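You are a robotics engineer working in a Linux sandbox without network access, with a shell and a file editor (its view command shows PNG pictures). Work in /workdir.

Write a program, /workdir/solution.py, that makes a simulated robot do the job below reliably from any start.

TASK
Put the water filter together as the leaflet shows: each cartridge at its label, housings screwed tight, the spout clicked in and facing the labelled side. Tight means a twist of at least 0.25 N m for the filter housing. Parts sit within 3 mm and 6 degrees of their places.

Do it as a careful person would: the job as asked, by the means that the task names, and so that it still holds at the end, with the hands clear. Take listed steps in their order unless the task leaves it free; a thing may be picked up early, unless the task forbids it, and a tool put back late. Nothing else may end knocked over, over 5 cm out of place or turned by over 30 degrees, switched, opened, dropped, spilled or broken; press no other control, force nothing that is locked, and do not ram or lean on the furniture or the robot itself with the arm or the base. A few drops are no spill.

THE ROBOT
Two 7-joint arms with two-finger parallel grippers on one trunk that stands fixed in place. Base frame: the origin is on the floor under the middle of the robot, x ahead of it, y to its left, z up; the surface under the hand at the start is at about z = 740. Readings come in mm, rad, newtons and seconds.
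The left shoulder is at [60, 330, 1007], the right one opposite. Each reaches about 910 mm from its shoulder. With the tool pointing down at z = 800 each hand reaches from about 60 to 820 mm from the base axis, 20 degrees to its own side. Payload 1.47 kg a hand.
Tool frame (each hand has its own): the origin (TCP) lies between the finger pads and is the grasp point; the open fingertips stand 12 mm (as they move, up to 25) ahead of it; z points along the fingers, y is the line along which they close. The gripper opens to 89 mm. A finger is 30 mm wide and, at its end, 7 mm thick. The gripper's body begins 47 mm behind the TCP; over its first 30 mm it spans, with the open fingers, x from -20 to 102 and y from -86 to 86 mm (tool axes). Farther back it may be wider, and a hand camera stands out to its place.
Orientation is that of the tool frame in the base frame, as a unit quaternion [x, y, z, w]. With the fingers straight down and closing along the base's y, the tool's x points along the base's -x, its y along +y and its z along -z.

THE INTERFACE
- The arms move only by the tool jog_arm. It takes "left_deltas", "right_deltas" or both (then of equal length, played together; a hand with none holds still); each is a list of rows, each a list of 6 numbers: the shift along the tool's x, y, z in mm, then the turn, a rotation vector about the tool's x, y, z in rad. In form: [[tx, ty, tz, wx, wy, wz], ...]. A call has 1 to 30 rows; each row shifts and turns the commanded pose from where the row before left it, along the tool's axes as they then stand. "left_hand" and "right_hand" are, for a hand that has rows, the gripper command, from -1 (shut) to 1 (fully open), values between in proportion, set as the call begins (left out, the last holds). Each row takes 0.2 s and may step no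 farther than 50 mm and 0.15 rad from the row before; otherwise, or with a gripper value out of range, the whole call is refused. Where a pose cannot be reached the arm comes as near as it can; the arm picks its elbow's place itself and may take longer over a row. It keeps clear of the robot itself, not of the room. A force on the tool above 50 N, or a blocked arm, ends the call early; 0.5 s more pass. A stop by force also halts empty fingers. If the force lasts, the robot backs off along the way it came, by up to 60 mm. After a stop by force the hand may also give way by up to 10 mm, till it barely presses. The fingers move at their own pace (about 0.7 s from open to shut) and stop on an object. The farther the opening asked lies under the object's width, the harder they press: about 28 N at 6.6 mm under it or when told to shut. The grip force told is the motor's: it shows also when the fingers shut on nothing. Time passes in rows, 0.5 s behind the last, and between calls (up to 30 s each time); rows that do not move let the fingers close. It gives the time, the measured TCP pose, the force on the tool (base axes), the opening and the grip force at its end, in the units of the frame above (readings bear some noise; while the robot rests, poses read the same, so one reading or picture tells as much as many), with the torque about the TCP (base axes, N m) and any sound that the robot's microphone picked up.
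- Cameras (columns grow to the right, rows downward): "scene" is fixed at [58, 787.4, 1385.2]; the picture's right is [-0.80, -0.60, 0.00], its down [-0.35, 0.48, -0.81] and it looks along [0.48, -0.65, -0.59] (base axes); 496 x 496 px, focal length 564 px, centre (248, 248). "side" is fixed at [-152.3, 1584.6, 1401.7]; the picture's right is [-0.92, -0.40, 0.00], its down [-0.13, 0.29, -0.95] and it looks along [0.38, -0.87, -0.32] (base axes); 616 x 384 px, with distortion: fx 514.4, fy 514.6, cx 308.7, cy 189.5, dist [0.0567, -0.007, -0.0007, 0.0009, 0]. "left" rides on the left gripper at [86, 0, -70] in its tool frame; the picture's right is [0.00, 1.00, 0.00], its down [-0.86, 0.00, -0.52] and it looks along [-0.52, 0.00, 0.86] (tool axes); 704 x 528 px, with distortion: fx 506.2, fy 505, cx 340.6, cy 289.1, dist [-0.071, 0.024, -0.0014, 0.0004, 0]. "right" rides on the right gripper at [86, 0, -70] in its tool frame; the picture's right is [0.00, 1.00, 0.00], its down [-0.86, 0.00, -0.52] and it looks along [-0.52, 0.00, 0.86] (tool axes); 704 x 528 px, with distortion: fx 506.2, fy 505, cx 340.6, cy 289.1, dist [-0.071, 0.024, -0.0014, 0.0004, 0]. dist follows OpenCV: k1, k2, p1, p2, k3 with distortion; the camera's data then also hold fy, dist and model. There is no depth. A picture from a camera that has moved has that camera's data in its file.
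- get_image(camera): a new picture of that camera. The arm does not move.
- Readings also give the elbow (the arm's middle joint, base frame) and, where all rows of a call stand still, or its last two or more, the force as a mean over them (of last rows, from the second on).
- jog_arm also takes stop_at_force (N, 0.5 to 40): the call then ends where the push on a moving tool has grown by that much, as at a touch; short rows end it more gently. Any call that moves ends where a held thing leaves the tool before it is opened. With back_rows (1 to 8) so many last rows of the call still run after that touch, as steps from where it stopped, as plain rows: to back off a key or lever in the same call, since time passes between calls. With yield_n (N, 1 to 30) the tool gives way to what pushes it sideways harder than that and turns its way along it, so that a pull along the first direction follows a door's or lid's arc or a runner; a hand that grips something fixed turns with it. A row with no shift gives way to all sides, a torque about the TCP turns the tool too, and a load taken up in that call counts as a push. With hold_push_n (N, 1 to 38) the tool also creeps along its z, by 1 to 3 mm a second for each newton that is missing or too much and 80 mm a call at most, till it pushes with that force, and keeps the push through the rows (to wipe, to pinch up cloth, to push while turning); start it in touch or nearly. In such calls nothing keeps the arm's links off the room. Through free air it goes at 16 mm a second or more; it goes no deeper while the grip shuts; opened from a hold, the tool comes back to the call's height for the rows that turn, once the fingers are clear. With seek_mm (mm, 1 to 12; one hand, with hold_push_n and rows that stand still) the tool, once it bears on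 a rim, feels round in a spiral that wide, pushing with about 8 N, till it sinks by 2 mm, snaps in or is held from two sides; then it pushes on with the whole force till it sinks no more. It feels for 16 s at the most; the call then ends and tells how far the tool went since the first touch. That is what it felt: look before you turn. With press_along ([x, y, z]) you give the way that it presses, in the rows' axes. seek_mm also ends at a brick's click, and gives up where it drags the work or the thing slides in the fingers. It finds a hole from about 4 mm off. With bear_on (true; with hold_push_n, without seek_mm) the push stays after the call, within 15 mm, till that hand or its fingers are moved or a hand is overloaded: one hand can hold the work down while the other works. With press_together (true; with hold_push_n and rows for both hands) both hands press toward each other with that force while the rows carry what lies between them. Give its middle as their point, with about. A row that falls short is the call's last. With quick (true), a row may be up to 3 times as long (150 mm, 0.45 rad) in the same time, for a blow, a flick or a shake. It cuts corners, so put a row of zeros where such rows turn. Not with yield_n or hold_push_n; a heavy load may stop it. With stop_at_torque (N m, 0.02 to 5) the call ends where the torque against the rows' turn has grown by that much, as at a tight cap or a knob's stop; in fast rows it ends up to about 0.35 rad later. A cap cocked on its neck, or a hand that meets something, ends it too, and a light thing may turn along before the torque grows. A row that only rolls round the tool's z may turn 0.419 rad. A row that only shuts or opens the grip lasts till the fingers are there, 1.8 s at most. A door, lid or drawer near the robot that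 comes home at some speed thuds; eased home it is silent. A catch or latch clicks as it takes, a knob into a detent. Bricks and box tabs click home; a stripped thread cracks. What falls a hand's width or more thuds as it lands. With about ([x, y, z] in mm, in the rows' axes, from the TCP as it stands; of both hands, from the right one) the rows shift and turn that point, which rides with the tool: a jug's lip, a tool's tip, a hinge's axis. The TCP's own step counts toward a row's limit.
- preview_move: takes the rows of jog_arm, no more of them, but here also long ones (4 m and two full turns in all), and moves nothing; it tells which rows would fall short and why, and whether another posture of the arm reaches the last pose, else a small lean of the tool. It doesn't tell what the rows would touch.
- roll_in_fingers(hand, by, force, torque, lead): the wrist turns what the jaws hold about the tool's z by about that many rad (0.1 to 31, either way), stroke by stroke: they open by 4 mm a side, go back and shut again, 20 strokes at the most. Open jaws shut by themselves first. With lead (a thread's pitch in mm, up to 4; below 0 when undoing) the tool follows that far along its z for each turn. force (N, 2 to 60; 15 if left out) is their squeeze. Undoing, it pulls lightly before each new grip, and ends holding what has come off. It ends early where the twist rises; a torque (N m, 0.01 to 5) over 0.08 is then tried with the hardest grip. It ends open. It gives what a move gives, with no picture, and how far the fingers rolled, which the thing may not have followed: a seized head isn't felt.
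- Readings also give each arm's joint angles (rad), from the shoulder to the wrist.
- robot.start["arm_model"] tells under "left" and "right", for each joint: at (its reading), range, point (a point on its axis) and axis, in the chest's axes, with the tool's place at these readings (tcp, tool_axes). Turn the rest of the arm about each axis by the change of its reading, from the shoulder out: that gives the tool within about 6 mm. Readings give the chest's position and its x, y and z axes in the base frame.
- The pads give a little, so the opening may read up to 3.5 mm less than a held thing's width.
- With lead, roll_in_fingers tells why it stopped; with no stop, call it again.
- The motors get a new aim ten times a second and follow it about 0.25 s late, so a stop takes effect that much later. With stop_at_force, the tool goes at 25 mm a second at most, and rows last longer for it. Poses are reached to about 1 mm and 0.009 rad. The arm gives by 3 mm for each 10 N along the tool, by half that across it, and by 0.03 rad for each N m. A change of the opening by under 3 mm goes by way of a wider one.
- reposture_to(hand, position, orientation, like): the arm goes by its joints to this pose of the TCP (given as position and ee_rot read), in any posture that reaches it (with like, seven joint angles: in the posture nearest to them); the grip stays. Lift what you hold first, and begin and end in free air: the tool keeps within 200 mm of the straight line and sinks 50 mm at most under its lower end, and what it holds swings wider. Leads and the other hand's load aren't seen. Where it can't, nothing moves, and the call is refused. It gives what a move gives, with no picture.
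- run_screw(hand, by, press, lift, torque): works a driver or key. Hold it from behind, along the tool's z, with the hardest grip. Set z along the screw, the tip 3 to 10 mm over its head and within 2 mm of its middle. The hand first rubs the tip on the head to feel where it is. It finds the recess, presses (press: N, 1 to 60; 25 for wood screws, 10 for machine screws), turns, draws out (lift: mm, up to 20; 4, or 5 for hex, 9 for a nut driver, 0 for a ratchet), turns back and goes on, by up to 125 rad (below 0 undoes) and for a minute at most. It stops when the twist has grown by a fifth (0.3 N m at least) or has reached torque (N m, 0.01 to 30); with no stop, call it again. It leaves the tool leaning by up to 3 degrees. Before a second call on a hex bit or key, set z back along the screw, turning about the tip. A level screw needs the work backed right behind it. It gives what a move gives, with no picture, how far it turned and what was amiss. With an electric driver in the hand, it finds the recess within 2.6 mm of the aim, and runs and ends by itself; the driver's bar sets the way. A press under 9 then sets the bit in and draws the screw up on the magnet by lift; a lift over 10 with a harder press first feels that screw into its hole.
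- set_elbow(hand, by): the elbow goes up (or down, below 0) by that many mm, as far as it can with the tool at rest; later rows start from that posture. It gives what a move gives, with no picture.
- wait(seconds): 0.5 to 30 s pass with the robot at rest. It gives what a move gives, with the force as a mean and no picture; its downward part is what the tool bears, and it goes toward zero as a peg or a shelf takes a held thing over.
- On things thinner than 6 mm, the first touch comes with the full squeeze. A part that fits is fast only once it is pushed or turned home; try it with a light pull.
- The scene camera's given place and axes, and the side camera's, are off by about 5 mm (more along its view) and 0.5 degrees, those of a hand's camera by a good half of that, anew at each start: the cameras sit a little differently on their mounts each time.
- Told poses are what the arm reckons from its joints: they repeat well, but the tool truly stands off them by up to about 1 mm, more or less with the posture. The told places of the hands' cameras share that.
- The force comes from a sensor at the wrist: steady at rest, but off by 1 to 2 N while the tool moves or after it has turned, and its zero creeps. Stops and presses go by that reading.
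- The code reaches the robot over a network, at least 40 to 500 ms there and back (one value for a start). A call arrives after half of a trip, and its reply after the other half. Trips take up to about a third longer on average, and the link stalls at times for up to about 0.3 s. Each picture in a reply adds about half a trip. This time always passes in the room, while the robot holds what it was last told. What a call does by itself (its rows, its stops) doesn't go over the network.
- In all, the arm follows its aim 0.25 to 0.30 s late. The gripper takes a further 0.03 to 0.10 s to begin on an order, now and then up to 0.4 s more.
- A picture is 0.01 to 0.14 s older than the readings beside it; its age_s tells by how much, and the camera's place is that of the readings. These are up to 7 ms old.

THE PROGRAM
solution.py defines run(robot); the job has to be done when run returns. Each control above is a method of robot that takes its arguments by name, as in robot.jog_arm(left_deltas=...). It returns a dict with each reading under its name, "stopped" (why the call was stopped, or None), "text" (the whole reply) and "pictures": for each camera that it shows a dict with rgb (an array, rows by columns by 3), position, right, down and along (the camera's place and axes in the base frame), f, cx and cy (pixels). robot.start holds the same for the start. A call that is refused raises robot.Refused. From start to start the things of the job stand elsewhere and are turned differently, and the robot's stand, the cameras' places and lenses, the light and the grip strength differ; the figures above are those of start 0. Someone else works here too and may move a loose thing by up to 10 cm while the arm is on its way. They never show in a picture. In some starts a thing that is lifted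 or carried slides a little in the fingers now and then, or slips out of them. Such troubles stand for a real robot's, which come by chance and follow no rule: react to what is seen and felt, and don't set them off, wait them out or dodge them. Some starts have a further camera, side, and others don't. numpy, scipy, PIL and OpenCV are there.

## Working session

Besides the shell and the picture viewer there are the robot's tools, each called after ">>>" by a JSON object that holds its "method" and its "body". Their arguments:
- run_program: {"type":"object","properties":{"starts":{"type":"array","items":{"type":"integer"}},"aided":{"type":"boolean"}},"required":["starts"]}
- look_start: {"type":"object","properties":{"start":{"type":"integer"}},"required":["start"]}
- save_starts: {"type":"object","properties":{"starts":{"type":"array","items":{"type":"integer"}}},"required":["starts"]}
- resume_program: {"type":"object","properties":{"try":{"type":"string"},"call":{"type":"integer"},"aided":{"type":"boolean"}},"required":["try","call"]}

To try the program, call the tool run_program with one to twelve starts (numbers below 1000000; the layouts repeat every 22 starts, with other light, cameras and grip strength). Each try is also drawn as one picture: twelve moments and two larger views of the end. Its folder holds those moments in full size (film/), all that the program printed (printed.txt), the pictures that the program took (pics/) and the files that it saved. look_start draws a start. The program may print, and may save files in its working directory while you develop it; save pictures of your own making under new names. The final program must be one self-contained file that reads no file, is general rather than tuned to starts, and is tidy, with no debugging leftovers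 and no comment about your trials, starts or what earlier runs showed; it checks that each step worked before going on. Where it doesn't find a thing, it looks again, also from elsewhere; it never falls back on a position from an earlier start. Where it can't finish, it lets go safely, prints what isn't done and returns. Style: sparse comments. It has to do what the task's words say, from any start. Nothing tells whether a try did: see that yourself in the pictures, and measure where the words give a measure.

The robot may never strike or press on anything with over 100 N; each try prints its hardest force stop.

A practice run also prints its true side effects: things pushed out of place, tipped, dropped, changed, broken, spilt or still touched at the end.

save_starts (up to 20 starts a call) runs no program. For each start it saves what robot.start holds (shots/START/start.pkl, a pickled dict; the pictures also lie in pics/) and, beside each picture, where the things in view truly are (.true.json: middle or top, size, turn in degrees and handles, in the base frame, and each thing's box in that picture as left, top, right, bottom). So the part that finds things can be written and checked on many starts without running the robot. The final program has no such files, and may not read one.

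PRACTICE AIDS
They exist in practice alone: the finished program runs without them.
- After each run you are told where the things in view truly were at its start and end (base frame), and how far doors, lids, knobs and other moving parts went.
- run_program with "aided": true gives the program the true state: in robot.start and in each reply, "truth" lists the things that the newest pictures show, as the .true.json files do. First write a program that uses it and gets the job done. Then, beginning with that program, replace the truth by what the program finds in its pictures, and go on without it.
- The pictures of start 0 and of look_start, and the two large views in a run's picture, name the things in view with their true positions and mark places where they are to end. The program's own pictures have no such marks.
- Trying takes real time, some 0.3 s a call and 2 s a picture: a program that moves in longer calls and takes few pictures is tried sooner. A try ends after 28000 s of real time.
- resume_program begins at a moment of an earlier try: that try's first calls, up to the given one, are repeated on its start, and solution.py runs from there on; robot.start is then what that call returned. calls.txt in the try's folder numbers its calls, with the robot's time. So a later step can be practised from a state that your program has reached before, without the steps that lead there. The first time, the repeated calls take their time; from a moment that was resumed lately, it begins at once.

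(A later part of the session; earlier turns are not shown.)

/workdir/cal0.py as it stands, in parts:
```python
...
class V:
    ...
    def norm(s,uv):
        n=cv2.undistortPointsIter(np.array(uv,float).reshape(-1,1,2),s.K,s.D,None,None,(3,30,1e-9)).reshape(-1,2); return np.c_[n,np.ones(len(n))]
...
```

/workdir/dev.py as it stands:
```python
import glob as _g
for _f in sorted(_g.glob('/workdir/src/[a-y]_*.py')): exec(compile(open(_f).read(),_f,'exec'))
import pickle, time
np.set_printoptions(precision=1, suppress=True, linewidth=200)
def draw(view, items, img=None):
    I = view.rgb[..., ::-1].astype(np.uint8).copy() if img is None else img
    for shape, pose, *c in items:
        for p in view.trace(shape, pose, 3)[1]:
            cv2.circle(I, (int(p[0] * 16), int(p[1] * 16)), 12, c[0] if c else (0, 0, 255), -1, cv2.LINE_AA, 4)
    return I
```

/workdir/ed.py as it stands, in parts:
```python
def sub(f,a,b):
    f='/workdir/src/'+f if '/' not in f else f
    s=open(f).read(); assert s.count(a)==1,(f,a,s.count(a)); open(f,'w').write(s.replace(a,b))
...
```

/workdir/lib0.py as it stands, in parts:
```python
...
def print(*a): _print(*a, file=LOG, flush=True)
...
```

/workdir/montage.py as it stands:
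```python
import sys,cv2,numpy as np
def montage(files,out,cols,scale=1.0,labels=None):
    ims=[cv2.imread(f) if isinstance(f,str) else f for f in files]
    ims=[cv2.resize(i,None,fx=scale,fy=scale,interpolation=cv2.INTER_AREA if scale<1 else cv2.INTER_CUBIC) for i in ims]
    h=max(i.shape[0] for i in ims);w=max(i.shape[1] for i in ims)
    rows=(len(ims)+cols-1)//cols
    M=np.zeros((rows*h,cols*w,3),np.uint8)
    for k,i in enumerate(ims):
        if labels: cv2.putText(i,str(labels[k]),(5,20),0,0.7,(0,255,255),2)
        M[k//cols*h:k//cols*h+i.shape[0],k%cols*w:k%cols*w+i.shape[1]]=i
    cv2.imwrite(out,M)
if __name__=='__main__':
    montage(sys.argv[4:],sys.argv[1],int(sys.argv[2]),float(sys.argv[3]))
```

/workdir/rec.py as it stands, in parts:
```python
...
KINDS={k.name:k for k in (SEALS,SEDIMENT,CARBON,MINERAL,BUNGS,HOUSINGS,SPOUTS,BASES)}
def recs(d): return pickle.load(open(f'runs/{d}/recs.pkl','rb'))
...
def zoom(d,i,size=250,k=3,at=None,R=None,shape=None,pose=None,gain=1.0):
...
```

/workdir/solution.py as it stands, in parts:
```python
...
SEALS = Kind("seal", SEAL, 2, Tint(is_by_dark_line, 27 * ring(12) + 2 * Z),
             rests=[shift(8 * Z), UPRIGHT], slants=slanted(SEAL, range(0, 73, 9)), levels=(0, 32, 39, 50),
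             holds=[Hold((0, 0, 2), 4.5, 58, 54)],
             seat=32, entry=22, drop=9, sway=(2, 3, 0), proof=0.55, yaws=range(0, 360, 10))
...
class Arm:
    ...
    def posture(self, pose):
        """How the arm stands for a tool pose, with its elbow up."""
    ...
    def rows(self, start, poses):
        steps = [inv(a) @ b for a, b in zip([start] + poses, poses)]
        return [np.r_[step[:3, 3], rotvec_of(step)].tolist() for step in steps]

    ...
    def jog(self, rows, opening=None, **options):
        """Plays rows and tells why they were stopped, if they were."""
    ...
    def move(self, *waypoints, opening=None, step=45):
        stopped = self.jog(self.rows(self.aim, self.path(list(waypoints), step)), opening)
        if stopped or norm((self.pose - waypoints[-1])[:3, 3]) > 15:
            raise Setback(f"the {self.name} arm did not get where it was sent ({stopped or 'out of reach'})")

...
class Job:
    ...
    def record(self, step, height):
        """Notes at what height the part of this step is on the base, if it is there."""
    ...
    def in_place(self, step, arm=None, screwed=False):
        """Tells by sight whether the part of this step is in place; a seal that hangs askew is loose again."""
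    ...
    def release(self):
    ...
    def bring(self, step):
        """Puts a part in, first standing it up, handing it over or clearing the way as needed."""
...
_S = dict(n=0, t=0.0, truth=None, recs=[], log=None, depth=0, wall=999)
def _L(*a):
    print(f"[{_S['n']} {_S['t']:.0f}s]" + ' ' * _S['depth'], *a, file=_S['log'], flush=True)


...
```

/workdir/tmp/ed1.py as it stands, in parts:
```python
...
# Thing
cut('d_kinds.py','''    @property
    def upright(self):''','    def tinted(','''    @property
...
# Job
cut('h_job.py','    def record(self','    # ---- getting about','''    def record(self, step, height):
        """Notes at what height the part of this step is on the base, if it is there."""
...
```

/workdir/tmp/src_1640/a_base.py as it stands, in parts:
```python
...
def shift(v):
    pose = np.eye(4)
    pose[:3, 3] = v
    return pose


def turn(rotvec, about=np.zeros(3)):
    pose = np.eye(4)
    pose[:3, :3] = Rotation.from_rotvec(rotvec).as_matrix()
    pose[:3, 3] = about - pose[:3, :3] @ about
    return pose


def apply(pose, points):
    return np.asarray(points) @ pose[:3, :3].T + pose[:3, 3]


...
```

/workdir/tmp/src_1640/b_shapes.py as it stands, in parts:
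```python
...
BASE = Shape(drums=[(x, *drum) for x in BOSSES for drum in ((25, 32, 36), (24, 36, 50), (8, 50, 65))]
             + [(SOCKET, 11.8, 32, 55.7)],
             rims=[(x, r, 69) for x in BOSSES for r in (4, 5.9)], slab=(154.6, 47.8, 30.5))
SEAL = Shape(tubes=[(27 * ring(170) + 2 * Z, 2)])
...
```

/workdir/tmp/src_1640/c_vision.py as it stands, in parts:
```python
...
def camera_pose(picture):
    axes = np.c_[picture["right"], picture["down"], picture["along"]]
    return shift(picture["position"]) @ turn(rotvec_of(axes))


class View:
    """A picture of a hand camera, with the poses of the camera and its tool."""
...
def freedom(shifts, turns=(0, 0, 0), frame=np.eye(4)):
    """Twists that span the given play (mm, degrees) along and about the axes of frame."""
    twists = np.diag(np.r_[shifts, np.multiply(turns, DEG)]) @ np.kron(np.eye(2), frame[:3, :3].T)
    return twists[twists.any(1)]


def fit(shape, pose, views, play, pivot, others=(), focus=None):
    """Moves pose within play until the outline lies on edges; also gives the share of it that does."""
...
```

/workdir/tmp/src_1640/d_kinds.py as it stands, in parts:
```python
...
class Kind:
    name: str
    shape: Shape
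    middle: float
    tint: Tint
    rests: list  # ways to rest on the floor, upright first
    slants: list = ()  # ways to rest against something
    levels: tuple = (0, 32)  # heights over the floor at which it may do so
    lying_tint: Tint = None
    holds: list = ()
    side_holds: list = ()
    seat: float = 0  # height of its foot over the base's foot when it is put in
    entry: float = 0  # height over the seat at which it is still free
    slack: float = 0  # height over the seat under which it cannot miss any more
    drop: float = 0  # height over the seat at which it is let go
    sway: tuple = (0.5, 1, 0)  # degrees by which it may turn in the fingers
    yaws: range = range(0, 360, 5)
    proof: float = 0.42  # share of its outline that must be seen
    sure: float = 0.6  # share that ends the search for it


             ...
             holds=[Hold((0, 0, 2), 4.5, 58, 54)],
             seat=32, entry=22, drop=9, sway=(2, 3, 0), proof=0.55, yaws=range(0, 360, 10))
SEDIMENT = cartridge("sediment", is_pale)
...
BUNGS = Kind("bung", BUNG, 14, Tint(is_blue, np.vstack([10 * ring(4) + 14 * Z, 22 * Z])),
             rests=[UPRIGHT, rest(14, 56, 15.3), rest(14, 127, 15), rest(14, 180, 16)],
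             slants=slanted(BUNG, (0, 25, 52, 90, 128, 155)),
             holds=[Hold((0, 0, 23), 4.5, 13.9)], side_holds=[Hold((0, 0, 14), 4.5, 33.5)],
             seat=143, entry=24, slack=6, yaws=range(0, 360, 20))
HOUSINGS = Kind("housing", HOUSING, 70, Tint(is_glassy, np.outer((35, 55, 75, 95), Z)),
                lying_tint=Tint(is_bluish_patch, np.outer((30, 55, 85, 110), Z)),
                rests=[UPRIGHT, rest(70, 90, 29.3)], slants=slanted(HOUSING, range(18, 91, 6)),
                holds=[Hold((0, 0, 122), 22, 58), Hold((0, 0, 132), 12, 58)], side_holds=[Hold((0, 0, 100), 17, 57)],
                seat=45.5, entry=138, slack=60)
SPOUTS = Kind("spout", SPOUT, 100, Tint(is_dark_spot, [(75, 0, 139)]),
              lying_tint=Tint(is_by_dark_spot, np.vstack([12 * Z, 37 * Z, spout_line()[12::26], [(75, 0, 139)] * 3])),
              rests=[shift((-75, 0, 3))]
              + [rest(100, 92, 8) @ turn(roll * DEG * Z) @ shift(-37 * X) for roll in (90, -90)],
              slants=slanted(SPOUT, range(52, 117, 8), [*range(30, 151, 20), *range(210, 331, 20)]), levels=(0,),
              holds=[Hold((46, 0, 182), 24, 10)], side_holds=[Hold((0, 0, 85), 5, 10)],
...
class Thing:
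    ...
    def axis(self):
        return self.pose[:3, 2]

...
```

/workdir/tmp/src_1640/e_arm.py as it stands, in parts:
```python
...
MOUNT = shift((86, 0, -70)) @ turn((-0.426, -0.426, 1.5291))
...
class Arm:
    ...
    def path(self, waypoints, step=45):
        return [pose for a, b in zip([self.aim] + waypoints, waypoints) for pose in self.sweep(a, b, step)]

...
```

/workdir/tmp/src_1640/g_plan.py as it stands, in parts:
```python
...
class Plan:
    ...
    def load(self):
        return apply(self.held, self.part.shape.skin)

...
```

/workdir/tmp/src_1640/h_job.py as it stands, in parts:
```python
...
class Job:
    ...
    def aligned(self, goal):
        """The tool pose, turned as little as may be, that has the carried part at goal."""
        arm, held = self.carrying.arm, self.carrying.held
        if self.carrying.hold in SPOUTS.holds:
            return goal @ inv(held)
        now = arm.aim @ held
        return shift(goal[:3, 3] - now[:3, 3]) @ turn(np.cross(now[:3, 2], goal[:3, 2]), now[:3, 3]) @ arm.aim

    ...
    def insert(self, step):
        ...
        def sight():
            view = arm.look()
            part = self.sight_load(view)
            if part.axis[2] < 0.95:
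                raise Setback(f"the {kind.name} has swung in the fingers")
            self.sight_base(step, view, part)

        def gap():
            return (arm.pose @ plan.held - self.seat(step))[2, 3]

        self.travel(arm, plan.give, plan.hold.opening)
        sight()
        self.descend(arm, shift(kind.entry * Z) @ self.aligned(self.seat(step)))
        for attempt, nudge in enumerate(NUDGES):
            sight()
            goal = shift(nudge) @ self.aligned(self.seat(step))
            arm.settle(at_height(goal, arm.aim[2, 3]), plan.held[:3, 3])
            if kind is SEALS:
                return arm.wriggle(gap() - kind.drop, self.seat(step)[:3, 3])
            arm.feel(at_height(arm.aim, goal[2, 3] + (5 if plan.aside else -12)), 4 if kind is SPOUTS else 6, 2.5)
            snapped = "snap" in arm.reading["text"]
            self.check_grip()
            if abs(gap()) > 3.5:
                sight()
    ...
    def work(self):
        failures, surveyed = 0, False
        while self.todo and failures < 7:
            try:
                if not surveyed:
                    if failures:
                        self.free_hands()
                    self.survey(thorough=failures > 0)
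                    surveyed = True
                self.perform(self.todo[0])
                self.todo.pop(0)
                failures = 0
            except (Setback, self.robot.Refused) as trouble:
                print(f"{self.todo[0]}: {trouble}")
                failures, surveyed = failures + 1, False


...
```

>>> {"method": "run_program", "body": {"starts": [111,113,116], "aided": true}}

```text
start 111: the program ran to its end; ended at 276 s after 138 calls; force stops 0; side effects: none; picture: runs/034_start111/film.png
truly, at the start (base frame, mm): housing seal middle [718.0, 165.0, 758.0], turned -90.0 degrees; sediment cartridge middle [341.0, 369.0, 792.0], turned 127.0 degrees; cartridge bung middle [501.0, 1.0, 763.0], turned 98.0 degrees; housing seal middle [718.0, 65.0, 758.0], turned -90.0 degrees; carbon cartridge middle [348.0, 483.0, 792.0], turned 168.0 degrees; cartridge bung middle [642.0, 535.0, 755.0], turned 130.0 degrees; housing seal middle [718.0, -35.0, 758.0], turned -90.0 degrees; mineral cartridge middle [298.0, 150.0, 792.0], turned -135.0 degrees; cartridge bung middle [629.0, 377.0, 763.0], turned 82.0 degrees; filter housing middle [373.0, -217.0, 770.0], turned -89.0 degrees; filter housing middle [581.0, -296.0, 820.0], turned -170.0 degrees; filter housing middle [601.0, -173.0, 820.0], turned -15.0 degrees; filter spout middle [710.0, -248.0, 852.0], turned -160.0 degrees; filter base middle [593.0, 65.0, 783.0], turned -90.0 degrees; prep board middle [613.0, 65.0, 757.0], turned -90.0 degrees
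truly, at the end (base frame, mm): housing seal middle [593.0, 175.0, 783.0], turned -168.0 degrees; sediment cartridge middle [341.0, 369.0, 792.0], turned 127.0 degrees; cartridge bung middle [501.0, 1.0, 763.0], turned 98.0 degrees; housing seal middle [593.0, 90.0, 783.0], turned 171.0 degrees; carbon cartridge middle [348.0, 483.0, 792.0], turned 168.0 degrees; cartridge bung middle [642.0, 535.0, 755.0], turned 130.0 degrees; housing seal middle [593.0, 5.0, 783.0], turned -132.0 degrees; mineral cartridge middle [298.0, 150.0, 792.0], turned -135.0 degrees; cartridge bung middle [629.0, 377.0, 763.0], turned 82.0 degrees; filter housing middle [373.0, -217.0, 770.0], turned -89.0 degrees; filter housing middle [581.0, -296.0, 820.0], turned -170.0 degrees; filter housing middle [601.0, -173.0, 820.0], turned -15.0 degrees; filter spout middle [710.0, -248.0, 852.0], turned -160.0 degrees; filter base middle [593.0, 65.0, 783.0], turned -90.0 degrees; prep board middle [613.0, 65.0, 757.0], turned -90.0 degrees; leaflet middle [883.0, 65.0, 873.0], turned -90.0 degrees
The filter is assembled.
t 276 cpu 211 calls 138 wall 115

start 113: the program ran to its end; ended at 190 s after 105 calls; force stops 0; side effects: none; picture: runs/034_start113/film.png
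truly, at the start (base frame, mm): housing seal middle [718.0, 265.0, 758.0], turned -90.0 degrees; sediment cartridge middle [352.0, 450.0, 792.0], turned -124.0 degrees; cartridge bung middle [528.0, 488.0, 763.0], turned -64.0 degrees; housing seal middle [718.0, 165.0, 758.0], turned -90.0 degrees; carbon cartridge middle [508.0, 592.0, 800.0], turned -74.0 degrees; cartridge bung middle [488.0, 255.0, 763.0], turned -35.0 degrees; housing seal middle [718.0, 65.0, 758.0], turned -90.0 degrees; mineral cartridge middle [539.0, 399.0, 800.0], turned -70.0 degrees; cartridge bung middle [709.0, 435.0, 763.0], turned 91.0 degrees; filter housing middle [499.0, -92.0, 820.0], turned 169.0 degrees; filter housing middle [611.0, -217.0, 820.0], turned 105.0 degrees; filter housing middle [690.0, -31.0, 820.0], turned 167.0 degrees; filter spout middle [710.0, -148.0, 852.0], turned -160.0 degrees; filter base middle [593.0, 165.0, 783.0], turned -90.0 degrees; prep board middle [613.0, 165.0, 757.0], turned -90.0 degrees
truly, at the end (base frame, mm): housing seal middle [593.0, 275.0, 783.0], turned 174.0 degrees; sediment cartridge middle [352.0, 450.0, 792.0], turned -124.0 degrees; cartridge bung middle [528.0, 488.0, 763.0], turned -64.0 degrees; housing seal middle [593.0, 190.0, 783.0], turned -155.0 degrees; carbon cartridge middle [508.0, 592.0, 800.0], turned -74.0 degrees; cartridge bung middle [488.0, 255.0, 763.0], turned -35.0 degrees; housing seal middle [593.0, 105.0, 783.0], turned -68.0 degrees; mineral cartridge middle [539.0, 399.0, 800.0], turned -70.0 degrees; cartridge bung middle [709.0, 435.0, 763.0], turned 91.0 degrees; filter housing middle [499.0, -92.0, 820.0], turned 169.0 degrees; filter housing middle [611.0, -217.0, 820.0], turned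 105.0 degrees; filter housing middle [690.0, -31.0, 820.0], turned 167.0 degrees; filter spout middle [709.0, -149.0, 852.0], turned -160.0 degrees; filter base middle [593.0, 165.0, 783.0], turned -90.0 degrees; prep board middle [613.0, 165.0, 757.0], turned -90.0 degrees; leaflet middle [883.0, 165.0, 873.0], turned -90.0 degrees
The filter is assembled.
t 190 cpu 52 calls 105 wall 101

start 116: the program ran to its end; ended at 255 s after 110 calls; force stops 0; side effects: none; picture: runs/034_start116/film.png
truly, at the start (base frame, mm): housing seal middle [718.0, 165.0, 758.0], turned -90.0 degrees; sediment cartridge middle [366.0, 362.0, 760.0], turned 89.0 degrees; cartridge bung middle [647.0, 445.0, 763.0], turned 179.0 degrees; housing seal middle [718.0, 65.0, 758.0], turned -90.0 degrees; carbon cartridge middle [350.0, 432.0, 792.0], turned -77.0 degrees; cartridge bung middle [349.0, 73.0, 755.0], turned -46.0 degrees; housing seal middle [718.0, -35.0, 758.0], turned -90.0 degrees; mineral cartridge middle [595.0, 293.0, 800.0], turned -141.0 degrees; cartridge bung middle [535.0, 467.0, 763.0], turned 76.0 degrees; filter housing middle [497.0, -236.0, 820.0], turned 89.0 degrees; filter housing middle [625.0, -293.0, 820.0], turned -172.0 degrees; filter housing middle [643.0, -165.0, 820.0], turned -90.0 degrees; filter spout middle [710.0, -248.0, 852.0], turned -160.0 degrees; filter base middle [593.0, 65.0, 783.0], turned -90.0 degrees
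truly, at the end (base frame, mm): housing seal middle [593.0, 175.0, 783.0], turned 161.0 degrees; sediment cartridge middle [366.0, 362.0, 760.0], turned 89.0 degrees; cartridge bung middle [647.0, 445.0, 763.0], turned 179.0 degrees; housing seal middle [593.0, 90.0, 783.0], turned 178.0 degrees; carbon cartridge middle [350.0, 432.0, 792.0], turned -77.0 degrees; cartridge bung middle [349.0, 73.0, 755.0], turned -46.0 degrees; housing seal middle [593.0, 5.0, 783.0], turned 6.0 degrees; mineral cartridge middle [595.0, 293.0, 800.0], turned -141.0 degrees; cartridge bung middle [535.0, 467.0, 763.0], turned 76.0 degrees; filter housing middle [497.0, -236.0, 820.0], turned 89.0 degrees; filter housing middle [625.0, -293.0, 820.0], turned -172.0 degrees; filter housing middle [643.0, -165.0, 820.0], turned -90.0 degrees; filter spout middle [709.0, -248.0, 852.0], turned -160.0 degrees; filter base middle [593.0, 65.0, 783.0], turned -90.0 degrees; prep board middle [613.0, 65.0, 757.0], turned -90.0 degrees; leaflet middle [883.0, 65.0, 873.0], turned -90.0 degrees
The filter is assembled.
t 255 cpu 85 calls 110 wall 120
```

```bash
cd /workdir; grep -h -E "BEFORE|AFTER" runs/034_*/log.txt | sed -E 's/ +/ /g' | cut -c1-150; cat > tmp/a.py <<'E'
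from dev import *
import json,glob
def view(f,opening=None):
    p=json.load(open(f+'.json')); p['rgb']=cv2.imread(f+'.png')[...,::-1]
    tool=camera_pose(p)@inv(MOUNT); return View(p,camera_pose(p),tool,opening)
for f,by,x in (('111/pics/061_left',65,-110),('111/pics/068_left',65,-110),('111/pics/138_left',65,-110),('113/pics/061_left',165,-110),('113/pics/067_left',165,-110),('116/pics/091_left',65,-25),('116/pics/097_left',65,-25),('111/pics/247_right',65,60),('111/pics/252_right',65,60)):
    v=view('runs/033_start'+f,60)
    b=shift((593,by,748))@turn(-np.pi/2*Z); seat=apply(b,(x,0,32))
    for _ in range(2): b,s=fit(BASE,b,[v],freedom((4,4,3),(0.5,0.5,1)),seat,(),seat)
    seat=apply(b,(x,0,32))
    fits=[fit(SEAL,shift(seat+h*Z),[v],freedom((2,2,3),(5,5,0)),seat+h*Z,[Thing(BASE,b)]) for h in (0,6,12,22)]
    p,sh=max(fits,key=lambda e:e[1]); print(f,round(s,2),round(sh,2),(p[:3,3]-seat).round(1),round(np.degrees(np.arccos(p[2,2]))), 'tool z',v.tool[2,3].round(1),'base',b[:3,3].round(1))
E
./py tmp/a.py
```

```text
[80 182s] BEFORE seal-seat [ 0. 1. 21.] tilt 0 aim err [-0.7 1.4 -4.5] F [-0.2, 0.3, 0.2] op 58.0 8.2 None
[82 186s] AFTER 13.9 seal-seat [0. 1. 7.] tilt 4 aim err [-0.7 1.4 -4.5] F [-1.1, -2.4, -0.4] op 58.0 8.0 None
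[102 217s] BEFORE seal-seat [ 0. 1. 19.] tilt 0 aim err [-0.7 1.7 -5. ] F [-0.2, -0.3, -0.1] op 58.0 6.8 None
[104 221s] AFTER 12.3 seal-seat [0. 1. 7.] tilt 3 aim err [-0.7 1.7 -5. ] F [0.3, -0.8, 0.7] op 58.0 6.6 None
[129 259s] BEFORE seal-seat [-1. 0. 19.] tilt 0 aim err [-0.7 0.6 -2.3] F [-0.2, -0.1, -0.2] op 57.3 6.8 None
[131 263s] AFTER 11.9 seal-seat [0. 0. 9.] tilt 1 aim err [-0.7 0.6 -2.3] F [0.1, 0.2, 0.0] op 57.3 7.0 None
[51 98s] BEFORE seal-seat [ 0. 1. 21.] tilt 1 aim err [ 0.5 1.1 -5.1] F [-0.3, 0.1, 0.3] op 58.0 9.3 None
[53 102s] AFTER 13.6 seal-seat [0. 0. 8.] tilt 0 aim err [ 0.5 1.1 -5.1] F [0.9, -0.2, 0.2] op 58.0 8.7 None
[73 132s] BEFORE seal-seat [-1. 2. 20.] tilt 1 aim err [ 0.2 1. -5.2] F [-0.1, 0.0, 0.0] op 58.0 10.7 None
[75 136s] AFTER 13.3 seal-seat [0. 0. 8.] tilt 5 aim err [ 0.2 1. -5.2] F [0.3, -2.6, 1.5] op 58.0 10.6 None
[96 173s] BEFORE seal-seat [-1. 0. 20.] tilt 1 aim err [ 0.1 0.8 -5.2] F [-0.3, -0.1, -0.2] op 57.6 8.0 None
[98 177s] AFTER 12.5 seal-seat [0. 0. 8.] tilt 5 aim err [ 0.1 0.8 -5.2] F [1.6, 1.5, 0.6] op 57.2 8.2 None
[51 132s] BEFORE seal-seat [ 0. 2. 21.] tilt 0 aim err [-0.6 0.9 -3.8] F [-0.2, 0.1, -0.2] op 58.0 9.9 None
[53 136s] AFTER 13.0 seal-seat [0. 1. 8.] tilt 0 aim err [-0.6 0.9 -3.8] F [1.5, -1.9, -0.1] op 58.0 9.2 None
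[73 175s] BEFORE seal-seat [ 0. 1. 21.] tilt 0 aim err [-0.8 0.9 -3.5] F [-0.1, -0.2, 0.1] op 58.0 8.2 None
[75 180s] AFTER 12.9 seal-seat [0. 1. 9.] tilt 2 aim err [-0.8 0.9 -3.5] F [2.1, -1.7, 1.0] op 58.0 8.3 None
[101 233s] BEFORE seal-seat [ 0. 0. 21.] tilt 0 aim err [ 0.7 -0.5 -1.5] F [-0.3, 0.0, 0.1] op 58.0 9.6 None
[103 238s] AFTER 13.1 seal-seat [1. 0. 8.] tilt 1 aim err [ 0.7 -0.5 -1.5] F [0.1, 0.1, 0.0] op 58.0 9.2 None
111/pics/061_left 0.41 0.86 [-2.4  1.9 12.7] 0 tool z 818.7 base [594.1  63.5 749.5]
111/pics/068_left 0.65 0.53 [-0.7 -0.1  7.7] 3 tool z 836.3 base [591.2  66.7 738.6]
111/pics/138_left 0.34 0.38 [-0.7 -0.5  6.4] 3 tool z 838.5 base [596.3  66.9 745.2]
113/pics/061_left 0.64 0.93 [ 0.  -0.1 22.2] 1 tool z 818.0 base [592.2 166.7 742.6]
113/pics/067_left 0.65 0.91 [-0.6  0.5  8.4] 7 tool z 835.3 base [592.3 167.2 741.5]
116/pics/091_left 0.75 0.97 [-0.5  0.4 21.7] 1 tool z 819.8 base [592.4  67.7 742.4]
116/pics/097_left 0.69 0.67 [-0.   1.   9.1] 7 tool z 838.1 base [593.2  67.8 742.2]
111/pics/247_right 0.67 0.97 [ 0.  -0.4 20.7] 0 tool z 818.3 base [591.5  63.2 747.7]
111/pics/252_right 0.76 0.98 [-0.  -0.5  8.4] 6 tool z 840.4 base [592.7  63.2 748. ]
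```

```bash
cd /workdir && cat > e13.py <<'E'


def _seal_truth(arm, about):
    out = arm.robot.get_image(camera=arm.name)
    t = min((t for t in out['truth'] if 'seal' in t['name']), key=lambda t: norm(t['centre'] - about))
    return f"z{t['centre'][2] - 783:.0f} tilt {t.get('tilt')}"
def _perform(self, step):
    if step is not self.steps[0]:
        self.todo[1:] = []
        return
    T = _S.setdefault('trials', [(m, o) for o in ((1.2, 0), (-1.2, 0), (0.9, 0.9), (-0.9, -0.9), (-0.9, 0.9), (0.9, -0.9)) for m in 'ABC'])
    while T:
        _S['mode'], _S['off'] = T.pop(0)
        arm = self.bring(step)
        self.release()
        _L('TRIAL', _S['mode'], _S['off'], _S['res'], '-> free', _seal_truth(arm, self.seat(step)[:3, 3]))
        if self.in_place(step, arm):
            self.record(step, None)
            self.scene.loose.append(Thing(SEAL, self.seat(step), SEALS, examined=True))
Job.perform = _perform
_wr = Arm.wriggle
def _wriggle(self, depth, about):
    off = self.aim[:3, :2] @ _S['off'] * (1, 1, 0)
    self.move(shift(off * 3) @ self.aim)
    self.move(shift(off * -2) @ self.aim)
    about = about + off
    if _S['mode'] == 'A':
        _wr(self, depth, about)
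    else:
        depth += 3.5 * (_S['mode'] == 'C')
        twist = np.copysign(0.11, self.posture(self.aim).roll) * Z
        poses = [shift(-depth * (i - (i + 5) // 6) / 25 * Z) @ turn((6 - abs(i % 12 - 6)) * twist, about) @ self.aim for i in range(1, 31)]
        self.jog(self.rows(self.aim, poses), stop_at_force=12)
    _S['res'] = f"held {_seal_truth(self, about)} F {self.reading[self.name + '_contact_force']} {'STOP' if self.reading['stopped'] else ''}"
Arm.wriggle = _wriggle
E
./mk e13.py; sed -i 's/failures < 7/failures < 3/' solution.py
```

```text
(no output)
```

>>> {"method": "run_program", "body": {"starts": [113,116], "aided": true}}

```text
start 113: the program ran to its end; ended at 291 s after 157 calls; force stops 0; side effects: none; picture: runs/035_start113/film.png
truly, at the start (base frame, mm): housing seal middle [718.0, 265.0, 758.0], turned -90.0 degrees; sediment cartridge middle [352.0, 450.0, 792.0], turned -124.0 degrees; cartridge bung middle [528.0, 488.0, 763.0], turned -64.0 degrees; housing seal middle [718.0, 165.0, 758.0], turned -90.0 degrees; carbon cartridge middle [508.0, 592.0, 800.0], turned -74.0 degrees; cartridge bung middle [488.0, 255.0, 763.0], turned -35.0 degrees; housing seal middle [718.0, 65.0, 758.0], turned -90.0 degrees; mineral cartridge middle [539.0, 399.0, 800.0], turned -70.0 degrees; cartridge bung middle [709.0, 435.0, 763.0], turned 91.0 degrees; filter housing middle [499.0, -92.0, 820.0], turned 169.0 degrees; filter housing middle [611.0, -217.0, 820.0], turned 105.0 degrees; filter housing middle [690.0, -31.0, 820.0], turned 167.0 degrees; filter spout middle [710.0, -148.0, 852.0], turned -160.0 degrees; filter base middle [593.0, 165.0, 783.0], turned -90.0 degrees; prep board middle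 [613.0, 165.0, 757.0], turned -90.0 degrees
truly, at the end (base frame, mm): housing seal middle [593.0, 275.0, 783.0], turned -141.0 degrees; sediment cartridge middle [352.0, 450.0, 792.0], turned -124.0 degrees; cartridge bung middle [528.0, 488.0, 763.0], turned -64.0 degrees; housing seal middle [718.0, 165.0, 758.0], turned -90.0 degrees; carbon cartridge middle [508.0, 592.0, 800.0], turned -74.0 degrees; cartridge bung middle [488.0, 255.0, 763.0], turned -35.0 degrees; housing seal middle [718.0, 65.0, 758.0], turned -90.0 degrees; mineral cartridge middle [539.0, 399.0, 800.0], turned -70.0 degrees; cartridge bung middle [709.0, 435.0, 763.0], turned 91.0 degrees; filter housing middle [499.0, -92.0, 820.0], turned 169.0 degrees; filter housing middle [611.0, -217.0, 820.0], turned 105.0 degrees; filter housing middle [690.0, -31.0, 820.0], turned 167.0 degrees; filter spout middle [709.0, -149.0, 852.0], turned -160.0 degrees; filter base middle [593.0, 165.0, 783.0], turned -90.0 degrees; prep board middle [613.0, 165.0, 757.0], turned -90.0 degrees; leaflet middle [883.0, 165.0, 873.0], turned -90.0 degrees
seal at place 1: the seal is not properly in the fingers
seal at place 1: the seal is not properly in the fingers
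seal at place 1: the seal is not properly in the fingers
Not done: seal at place 1, seal at place 2, seal at place 3, sediment cartridge at place 1, carbon cartridge at place 2, mineral cartridge at place 3, bung at place 1, bung at place 2, bung at place 3, housing at place 1, housing at place 2, housing at place 3, spout
t 291 cpu 87 calls 157 wall 93

start 116: the program ran to its end; ended at 570 s after 253 calls; force stops 0; side effects: none; picture: runs/035_start116/film.png
truly, at the start (base frame, mm): housing seal middle [718.0, 165.0, 758.0], turned -90.0 degrees; sediment cartridge middle [366.0, 362.0, 760.0], turned 89.0 degrees; cartridge bung middle [647.0, 445.0, 763.0], turned 179.0 degrees; housing seal middle [718.0, 65.0, 758.0], turned -90.0 degrees; carbon cartridge middle [350.0, 432.0, 792.0], turned -77.0 degrees; cartridge bung middle [349.0, 73.0, 755.0], turned -46.0 degrees; housing seal middle [718.0, -35.0, 758.0], turned -90.0 degrees; mineral cartridge middle [595.0, 293.0, 800.0], turned -141.0 degrees; cartridge bung middle [535.0, 467.0, 763.0], turned 76.0 degrees; filter housing middle [497.0, -236.0, 820.0], turned 89.0 degrees; filter housing middle [625.0, -293.0, 820.0], turned -172.0 degrees; filter housing middle [643.0, -165.0, 820.0], turned -90.0 degrees; filter spout middle [710.0, -248.0, 852.0], turned -160.0 degrees; filter base middle [593.0, 65.0, 783.0], turned -90.0 degrees
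truly, at the end (base frame, mm): housing seal middle [592.0, 176.0, 783.0], turned -54.0 degrees; sediment cartridge middle [366.0, 362.0, 760.0], turned 89.0 degrees; cartridge bung middle [647.0, 445.0, 763.0], turned 179.0 degrees; housing seal middle [718.0, 65.0, 758.0], turned -90.0 degrees; carbon cartridge middle [350.0, 432.0, 792.0], turned -77.0 degrees; cartridge bung middle [349.0, 73.0, 755.0], turned -46.0 degrees; housing seal middle [718.0, -35.0, 758.0], turned -90.0 degrees; mineral cartridge middle [595.0, 293.0, 800.0], turned -141.0 degrees; cartridge bung middle [535.0, 467.0, 763.0], turned 76.0 degrees; filter housing middle [497.0, -236.0, 820.0], turned 89.0 degrees; filter housing middle [625.0, -293.0, 820.0], turned -172.0 degrees; filter housing middle [643.0, -165.0, 820.0], turned -90.0 degrees; filter spout middle [709.0, -248.0, 852.0], turned -160.0 degrees; filter base middle [592.0, 65.0, 783.0], turned -90.0 degrees; prep board middle [613.0, 65.0, 757.0], turned -90.0 degrees; leaflet middle [883.0, 65.0, 873.0], turned -90.0 degrees
seal at place 1: the left arm did not get where it was sent (stopped in row 5 (left hand): the held thing left the tool; the commanded pose is now the measured one)
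seal at place 1: the left arm did not get where it was sent (stopped in row 5 (left hand): the held thing left the tool; the commanded pose is now the measured one)
seal at place 1: the seal has swung in the fingers
Not done: seal at place 1, seal at place 2, seal at place 3, sediment cartridge at place 1, carbon cartridge at place 2, mineral cartridge at place 3, bung at place 1, bung at place 2, bung at place 3, housing at place 1, housing at place 2, housing at place 3, spout
t 569 cpu 146 calls 253 wall 109
```

```bash
cd /workdir && grep -h TRIAL runs/035_*/log.txt; ./lg 035_start113 56 68 150; echo; ./lg 035_start116 56 76 150; ./lg 035_start116 215 240 150
```

```text
[57 117s] TRIAL A (1.2, 0) held z8 tilt 0 F [-0.3, -0.4, 0.7]  -> free z0 tilt 0
[59 144s] TRIAL A (1.2, 0) held z8 tilt 0 F [0.8, 0.2, -0.1]  -> free z0 tilt 0
[143 333s] TRIAL C (1.2, 0) held z5 tilt 1 F [0.9, 0.3, -0.3]  -> free z0 tilt 0
[226 515s] TRIAL B (-1.2, 0) held z10 tilt 12 F [3.4, 2.2, 1.2]  -> free z10 tilt 12
57 TRIAL A (1.2,0) held z8 F [-0.3,-0.4,0.7] -> free z0 
57 in_place seal at place 1
58 fit#8 base base ok 69/68 mv [0.3 0.1 -0.4] yaw -90.1 err [0.4 1 -1.9] yaw -90.0
58 fit#9 in_place seal ok 100 mv [-0.1 -0.3 -0.5] err [0.4 0.7 -3.4] 
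58 pick seal left cost 2.7 take [593.5 276 802.7] 150/0 give [593.5 276 811.7] 150/0
61 fit#10 part seal ok 100/100 mv [-0.3 -0.1 -0.2] tilt 0.7 err [0.3 0.8 -3.1] 
64 fit#11 part seal ok 100/100 mv [-0.2 -0 0.1] tilt 1.2 err [0.1 0.8 -3.] 
67 l [593.4,275.2,805.8] op 55.3 F [-0.9,0.4,2.6] M [-3 -9 1.] 
68 l [592.9,275.6,803.6] op 76.0 F [0.0,0.1,-0.1] M [-1 -1 0.] 
68 SETBACK the seal is not properly in the fingers ['pick:1685']
68 free_hands 

56 release 
57 l [593.0,175.9,808.0] op 72.5 F [0.7,0.6,-0.7] M [-8 10 1.] 
59 TRIAL A (1.2,0) held z8 F [0.8,0.2,-0.1] -> free z0 
59 in_place seal at place 1
60 fit#8 base base ok 76/76 mv [0.1 0 -0.6] yaw -89.8 err [-0.6 0.9 -0.8] yaw -90.0
60 fit#9 in_place seal ok 100 mv [-0.1 -0.1 0.1] err [-1 -0.2 -1.7] 
60 pick seal left cost 2.8 take [592.1 175.9 802.7] 120/0 give [592.1 175.9 811.7] 120/0
63 fit#10 part seal ok 100/100 mv [0 -0.1 0.2] tilt 0.5 err [-0.9 -0.2 -1.7] 
66 fit#11 part seal ok 100/100 mv [-0.1 0.1 0.3] tilt 0.9 err [-1 -0.1 -1.4] 
69 l [592.8,175.6,803.8] op 58.0 F [0.1,0.1,-0.1] M [-2 1 0.] 
69 insert seal at place 1
70 l [593.6,177.2,846.7] op 54.5 F [-0.3,0.1,1.4] M [-4 -4 1.] stopped in row 5 (left hand): the held thing left the tool; 
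70 SETBACK the left arm did not get where it was sent (stopped in row 5 (left hand): the held thing left the tool; the commanded pose is now the measu
70 free_hands 
70 set_down 
71 SETBACK the seal has slipped out of the fingers ['set_down:1715','travel:1502','check_grip:1665']
72 l [592.9,176.5,870.8] op 66.5 F [-0.1,-0.1,0.0] M [2 -2 0.] 
74 r [339.8,-347.5,1089.8] op 88.8 F [0.4,0.1,0.3] M [3 5 3.] 
75 survey 
215 fit#56 load seal 99/99 mv [0.6 0.3 0.5] tilt 7.9 err [-0.1 -0.4 -1.] tilt 8
215 fit#57 base base ok 67/67 mv [0.3 0.3 0.3] yaw -89.8 err [-1.5 0.8 -0.7] yaw -90.0
218 fit#58 load seal 97/97 mv [-0 0.1 -0.] tilt 0.4 err [-0.5 -0.3 -0.5] tilt 1
218 fit#59 base base ok 65/65 mv [0.1 0.1 0.3] yaw -89.8 err [-1.3 0.9 -0.4] yaw -90.0
223 release 
224 l [590.6,176.0,810.0] op 72.5 F [0.7,0.3,-0.6] M [-4 8 3.] 
226 TRIAL B (-1.2,0) held z10 tilt 12 F [3.4,2.2,1.2] -> free z10 tilt 12
226 in_place seal at place 1
227 fit#60 base base ok 71/70 mv [0.5 0.3 -0.2] yaw -89.8 err [-0.8 1.1 -0.5] yaw -90.0
227 fit#61 in_place seal NO 57 mv [-0.1 -0 -0.3] err [-0.3 0.1 -11.8] tilt 12 yaw -54.0
227 fit#62 in_place seal ok 90 mv [-0.3 -0.8 0.3] tilt 11.1 yaw 88.0 err [-0.5 -0.3 -1.2] tilt 12 yaw -54.0
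227 pick seal left cost 2.6 take [591 175.8 808.4] 78/0 give [594.1 174 806.9] 138/11
230 fit#63 part seal ok 91/92 mv [-0.1 0.1 0.1] tilt 10.9 yaw 89.3 err [-0.6 -0.2 -1.2] tilt 12 yaw -54.0
233 fit#64 part seal ok 86/86 mv [-0 -0.2 -0.1] tilt 10.8 yaw 89.9 err [-0.6 -0.4 -1.2] tilt 12 yaw -54.0
236 l [591.5,176.6,809.8] op 58.0 F [2.5,0.0,0.1] M [6 -6 2.] 
236 insert seal at place 1
239 fit#65 load seal 19/100 mv [-0.1 0.2 0.2] tilt 18.6 err [-0.6 -0.5 -1.2] tilt 19 yaw 7.0
239 SETBACK the seal has swung in the fingers ['insert:1765','sight:1758']
239 free_hands 
239 set_down 
```

```bash
cd /workdir && cat > tmp/a.py <<'E'
from dev import *
import glob,os
rows=[]
for d in sorted(glob.glob('runs/0[123]*_start*')):
    if d[5:8] not in ('019','020','022','029','031','032','034') or not os.path.exists(d+'/recs.pkl'): continue
    R=pickle.load(open(d+'/recs.pkl','rb')); out=[]
    for a,b,c in zip(R,R[1:],R[2:]):
        if a.get('who')=='sight_load' and a['kind']=='seal' and b.get('kind')=='base' and c.get('who')!='sight_load':
            v=a['views'][0]; T=v['pic']['truth']; tool=v['tool']
            s=apply(a['after'],2*Z); ts=min((t for t in T if 'seal' in t['name']),key=lambda t:norm(t['centre']-s)); tb=[t for t in T if 'base' in t['name']][0]
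            loc=apply(inv(b['before']),b['focus']); seat=apply(b['after'],loc); tseat=np.array([tb['centre'][0],tb['centre'][1]-loc[0],780])
            es,eb=(s-ts['centre'])@tool[:3,:3],(seat-tseat)@tool[:3,:3]
            rows.append(np.r_[eb-es,es,eb]); out.append(v['pic']['cam'][0]+str((eb-es).round(1)))
    print(d[5:],*out)
rows=np.array(rows); print(len(rows),rows.mean(0).round(2).tolist(),rows.std(0).round(2).tolist(),np.corrcoef(rows[:,0],rows[:,2])[0,1].round(2),np.corrcoef(rows[:,0],rows[:,8])[0,1].round(2))
E
./py tmp/a.py | tail -22
```

```text
029_start86 l[-1.2  0.2  0. ] l[-0.5 -0.   0.4] l[ 0.  -0.5 -0.1]
029_start87 l[-1.   0.1  0.3] l[-1.  -0.6  0.5] l[-1.2  0.   0.2]
031_start41 l[-1.3 -0.1 -0.4] l[-0.8  0.3  0.2] r[-0.3 -0.2  0.4]
031_start64 l[-1.3  0.1 -0.2] l[-1.2 -0.2  0.6] l[-0.9 -0.3 -0.3]
031_start80 l[ 0.3  0.1 -0.8] l[-0.9  0.2  0.4] r[-0.5  0.  -0.1]
031_start83 l[-1.3 -0.4 -0.1] l[-0.9 -0.2  0.6] r[-1.1 -0.4  0. ]
031_start85 l[-1.   0.3  0.7] l[-0.9 -0.2 -0.2] r[-1.5  0.   0.5]
031_start86 l[-0.6  0.1  0.4] l[-0.8  0.2  0.5] l[-1.2 -0.2  0.1]
031_start88 l[-1.6 -0.3  0.3] l[-0.9 -0.2  0.3] l[-0.4  0.3 -0.2]
031_start91 l[-0.9  0.3 -0. ] l[-1.5  0.2  0.6] l[-1.2  0.5  0.1]
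032_start100 l[-1.4  0.4  0.7] l[-0.7 -0.3  0.7] r[-1.1 -0.6 -0. ]
032_start101 l[-1.3  0.4 -0.3] r[-0.6  0.5 -0.3] l[-0.7 -0.1  0.1]
032_start109 l[-0.8  0.2  0.2] l[-0.6 -0.2  0.1] l[-1.5  0.1  0.2]
032_start41 l[-0.9  0.  -0.5] l[-1.2  0.1  0.1] r[-0.3 -0.2  0. ]
032_start64 l[-0.8  0.3  0.5] l[-1.3 -0.1  0.6] l[-0.7 -0.2  0. ]
032_start86 l[-1.5 -0.4  0.4] l[-0.8 -0.3  0.1] l[-0.6 -0.   0.7]
032_start91 l[-1.4 -0.1 -0. ] l[-1.6  0.1  0.4] l[-1.3 -0.1 -0.2]
032_start96 l[-0.8  0.3  0.5] l[-0.9  0.4 -0.1] r[-0.6 -0.1 -0. ]
034_start111 l[-0.6  0.   0.3] l[-1.2  0.   0.7] r[-1.3 -0.4 -0.1]
034_start113 l[-1.3 -0.1  0.1] l[-1.8  0.1  0.9] l[-1.2 -0.2  1.5]
034_start116 l[-1.5  0.1 -0.4] l[-1.2  0.1 -0.3] r[-0.5  0.2  0.1]
142 [-0.95, -0.05, 0.19, 0.35, -0.04, 0.12, -0.6, -0.09, 0.31] [0.39, 0.3, 0.36, 0.66, 0.51, 0.88, 0.6, 0.49, 0.9] -0.29 -0.41
```

```bash
cd /workdir && cat > tmp/a.py <<'E'
from rec import *
import glob,os,collections
rows=collections.defaultdict(list); seals=[]
for d in sorted(glob.glob('runs/0[123]*_start*')):
    if d[5:8] not in ('022','029','031','032','034') or not os.path.exists(d+'/recs.pkl'): continue
    R=pickle.load(open(d+'/recs.pkl','rb'))
    for i,(a,b,c) in enumerate(zip(R,R[1:],R[2:])):
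        if a.get('who')=='sight_load' and b.get('kind')=='base' and c.get('who')!='sight_load':
            v=a['views'][0]; T=v['pic']['truth']; tool=v['tool']; k=KINDS[a['kind']]
            s=apply(a['after'],{SPOUTS:(36,0,100.5),BUNGS:(0,0,15),HOUSINGS:(0,0,72)}.get(k,(0,0,k.middle)))
            try: ts=min((t for t in T if a['kind'].split()[0] in t['name']),key=lambda t:norm(t['centre']-s)); tb=[t for t in T if 'base' in t['name']][0]
            except: continue
            loc=apply(inv(b['before']),b['focus']); seat=apply(b['after'],loc); tseat=np.array([tb['centre'][0],tb['centre'][1]-loc[0],748+loc[2]])
            es,eb=(s-ts['centre'])@tool[:3,:3],(seat-tseat)@tool[:3,:3]
            rows[a['kind'].split()[-1]].append(np.r_[eb-es,es,eb])
            if k is SEALS: seals.append((d[5:],i+1,tseat,loc,es))
for k,r in rows.items():
    r=np.array(r); print(k,len(r),np.median(r,0).round(2).tolist(),(1.48*np.median(abs(r-np.median(r,0)),0))[:3].round(2).tolist())
pickle.dump(seals,open('tmp/seals.pkl','wb'))
ims=[zoom(d,i,200,3) for d,i,*_ in seals[-9::4]]
montage.montage(ims,'tmp/m.png',3,0.85)
E
./py tmp/a.py
```

```text
seal 108 [-0.97, -0.03, 0.18, 0.33, -0.03, 0.25, -0.69, -0.11, 0.51] [0.45, 0.31, 0.37]
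cartridge 91 [0.23, -0.08, -1.49, -0.43, 0.03, 1.71, -0.24, -0.04, 0.36] [0.52, 0.38, 0.77]
bung 87 [0.76, -0.06, -1.71, -0.75, -0.17, 2.02, -0.31, -0.04, 0.31] [0.77, 0.58, 0.7]
housing 86 [0.22, -0.15, -0.51, 0.04, -0.01, 0.36, 0.09, -0.26, 0.02] [0.73, 0.66, 1.54]
spout 29 [1.06, 0.05, -1.95, -1.27, -0.06, 1.62, -0.42, -0.12, -0.59] [0.8, 0.38, 1.15]
```

View /workdir/tmp/m.png

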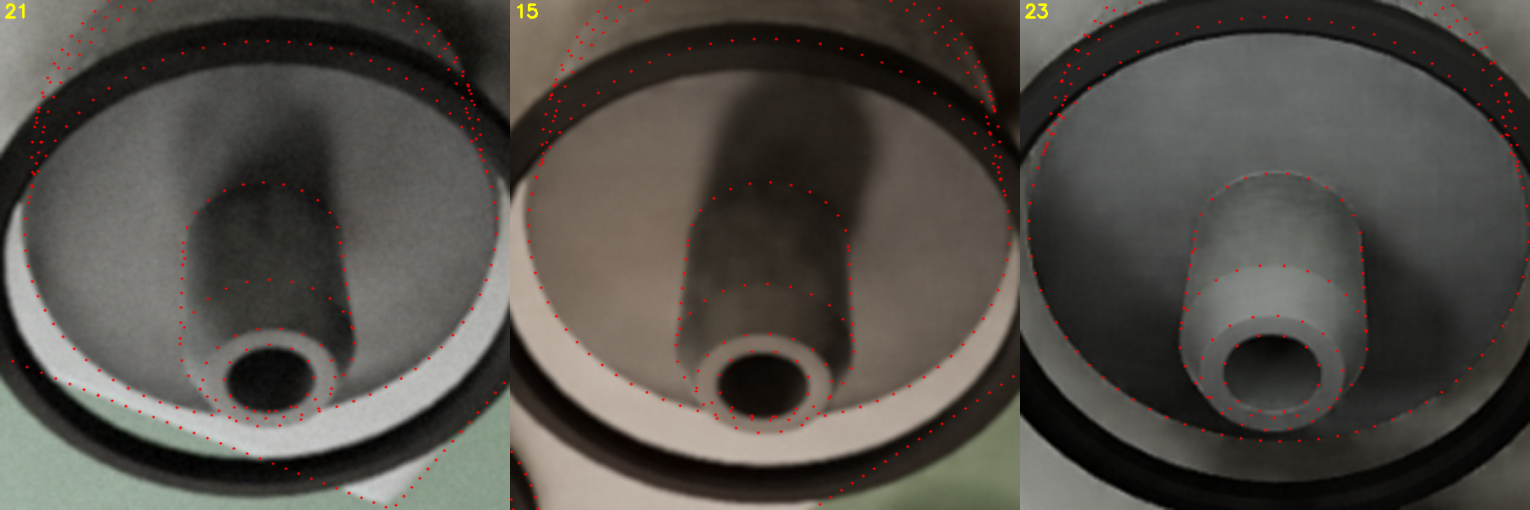

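```bash
cd /workdir && tail -26 runs/033_start113/calls.txt | tr '\n' ';'; echo; ls runs/033_start113/pics/*.png | xargs -n1 basename | tail -14 | tr '\n' ' '; ls runs/033_start113/film; ./py montage.py tmp/m.png 2 1 $(ls runs/033_start113/film/*.png | tail -2)
```

```text
466 892.8 s reposture_to;467 894.0 s reposture_to;468 894.9 s jog_arm;469 897.1 s jog_arm;470 898.1 s jog_arm;471 903.5 s jog_arm;472 904.9 s jog_arm;473 907.1 s jog_arm;474 908.2 s jog_arm;475 910.4 s jog_arm;476 911.8 s jog_arm;477 914.0 s jog_arm;478 915.0 s jog_arm;479 917.3 s jog_arm;480 918.6 s jog_arm;481 920.9 s jog_arm;482 921.9 s jog_arm;483 924.1 s jog_arm;484 925.4 s jog_arm;485 927.6 s jog_arm;486 928.4 s jog_arm;487 930.7 s jog_arm;488 932.1 s jog_arm;489 934.3 s jog_arm;490 935.1 s jog_arm;491 937.3 s jog_arm;
447_left.png 451_right.png 453_right.png 456_right.png 460_right.png 463_right.png 471_left.png 474_left.png 477_left.png 488_right.png 491_right.png 502_right.png 505_right.png 510_right.png 00_0s.png
01_33s.png
02_88s.png
03_115s.png
04_145s.png
05_222s.png
06_280s.png
07_393s.png
08_498s.png
09_618s.png
10_854s.png
11_937s.png
```

View /workdir/tmp/m.png

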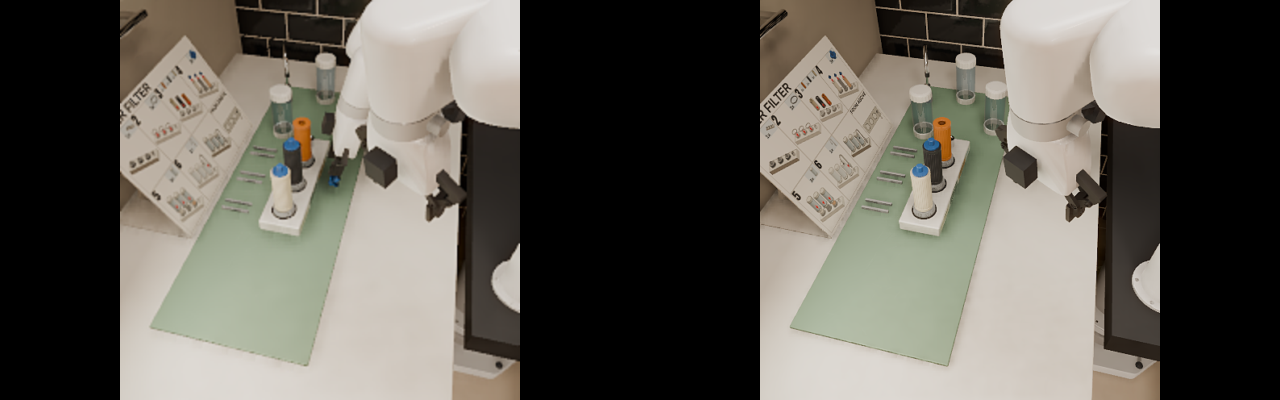

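```bash
cd /workdir && cat > tmp/b.py <<'E'
from ed import *
sub('d_kinds.py','''    sway: tuple''','''    bias: float = 0  # how far it seems shifted toward the camera when it hangs right over its seat
    sway: tuple''')
sub('d_kinds.py','entry=22, drop=9,','entry=22, drop=9, bias=0.9,')
sub('h_job.py','''            goal = shift(nudge) @ self.aligned(self.seat(step))''','''            goal = shift(nudge) @ self.aligned(self.seat(step)) @ shift(kind.bias * X)''')
sub('h_job.py','''            if part.axis[2] < 0.95:''','''            if part.axis[2] < 0.95 and kind is not SEALS:''')
E
./py tmp/b.py; cat mkr; head -c 1500 e9.py; tail -12 runs/030_start78/solution.py | cut -c1-300
```

```text
#!/bin/bash
cd /workdir; cat e9.py e11.py > tmp/e911.py; ./mk tmp/e911.py; sed -i "s/failures < 7/failures < ${1:-3}/" solution.py


def preset(robot, by, upto):
    job = Job(robot); sc = job.scene
    sc.base = Thing(BASE, shift((593, by, 748)) @ turn(-np.pi / 2 * Z), BASES)
    sc.board = Thing(BOARD, shift((613, by, 740)) @ turn(-np.pi / 2 * Z))
    for st in job.steps[:upto]:
        job.record(st, st.kind.seat - 9 * (st.kind is HOUSINGS)); job.todo.pop(0)
    job.labels = [SEDIMENT, CARBON, MINERAL]
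    return job
    _S['log'] = open('log.txt', 'w')
    try:
        _run(_Robot(robot))
    finally:
        _pk.dump(_S['recs'], open('recs.pkl', 'wb'))
        print('t', round(_S['t']), 'cpu', round(_tm.process_time()), 'calls', _S['n'], 'wall', round(_S['wall']))


def _run(robot):
    job = Job(robot); a = job.arms[1]
    print(a.angles.tolist(), a.reading['right_elbow'], a.pose[:3, 3], robot.start['stopped'], job.arms[0].angles.tolist(), job.arms[0].pose[:3, 3])
    for c in robot.start['pictures'].keys() | {'scene'}: robot.get_image(camera=c)
```

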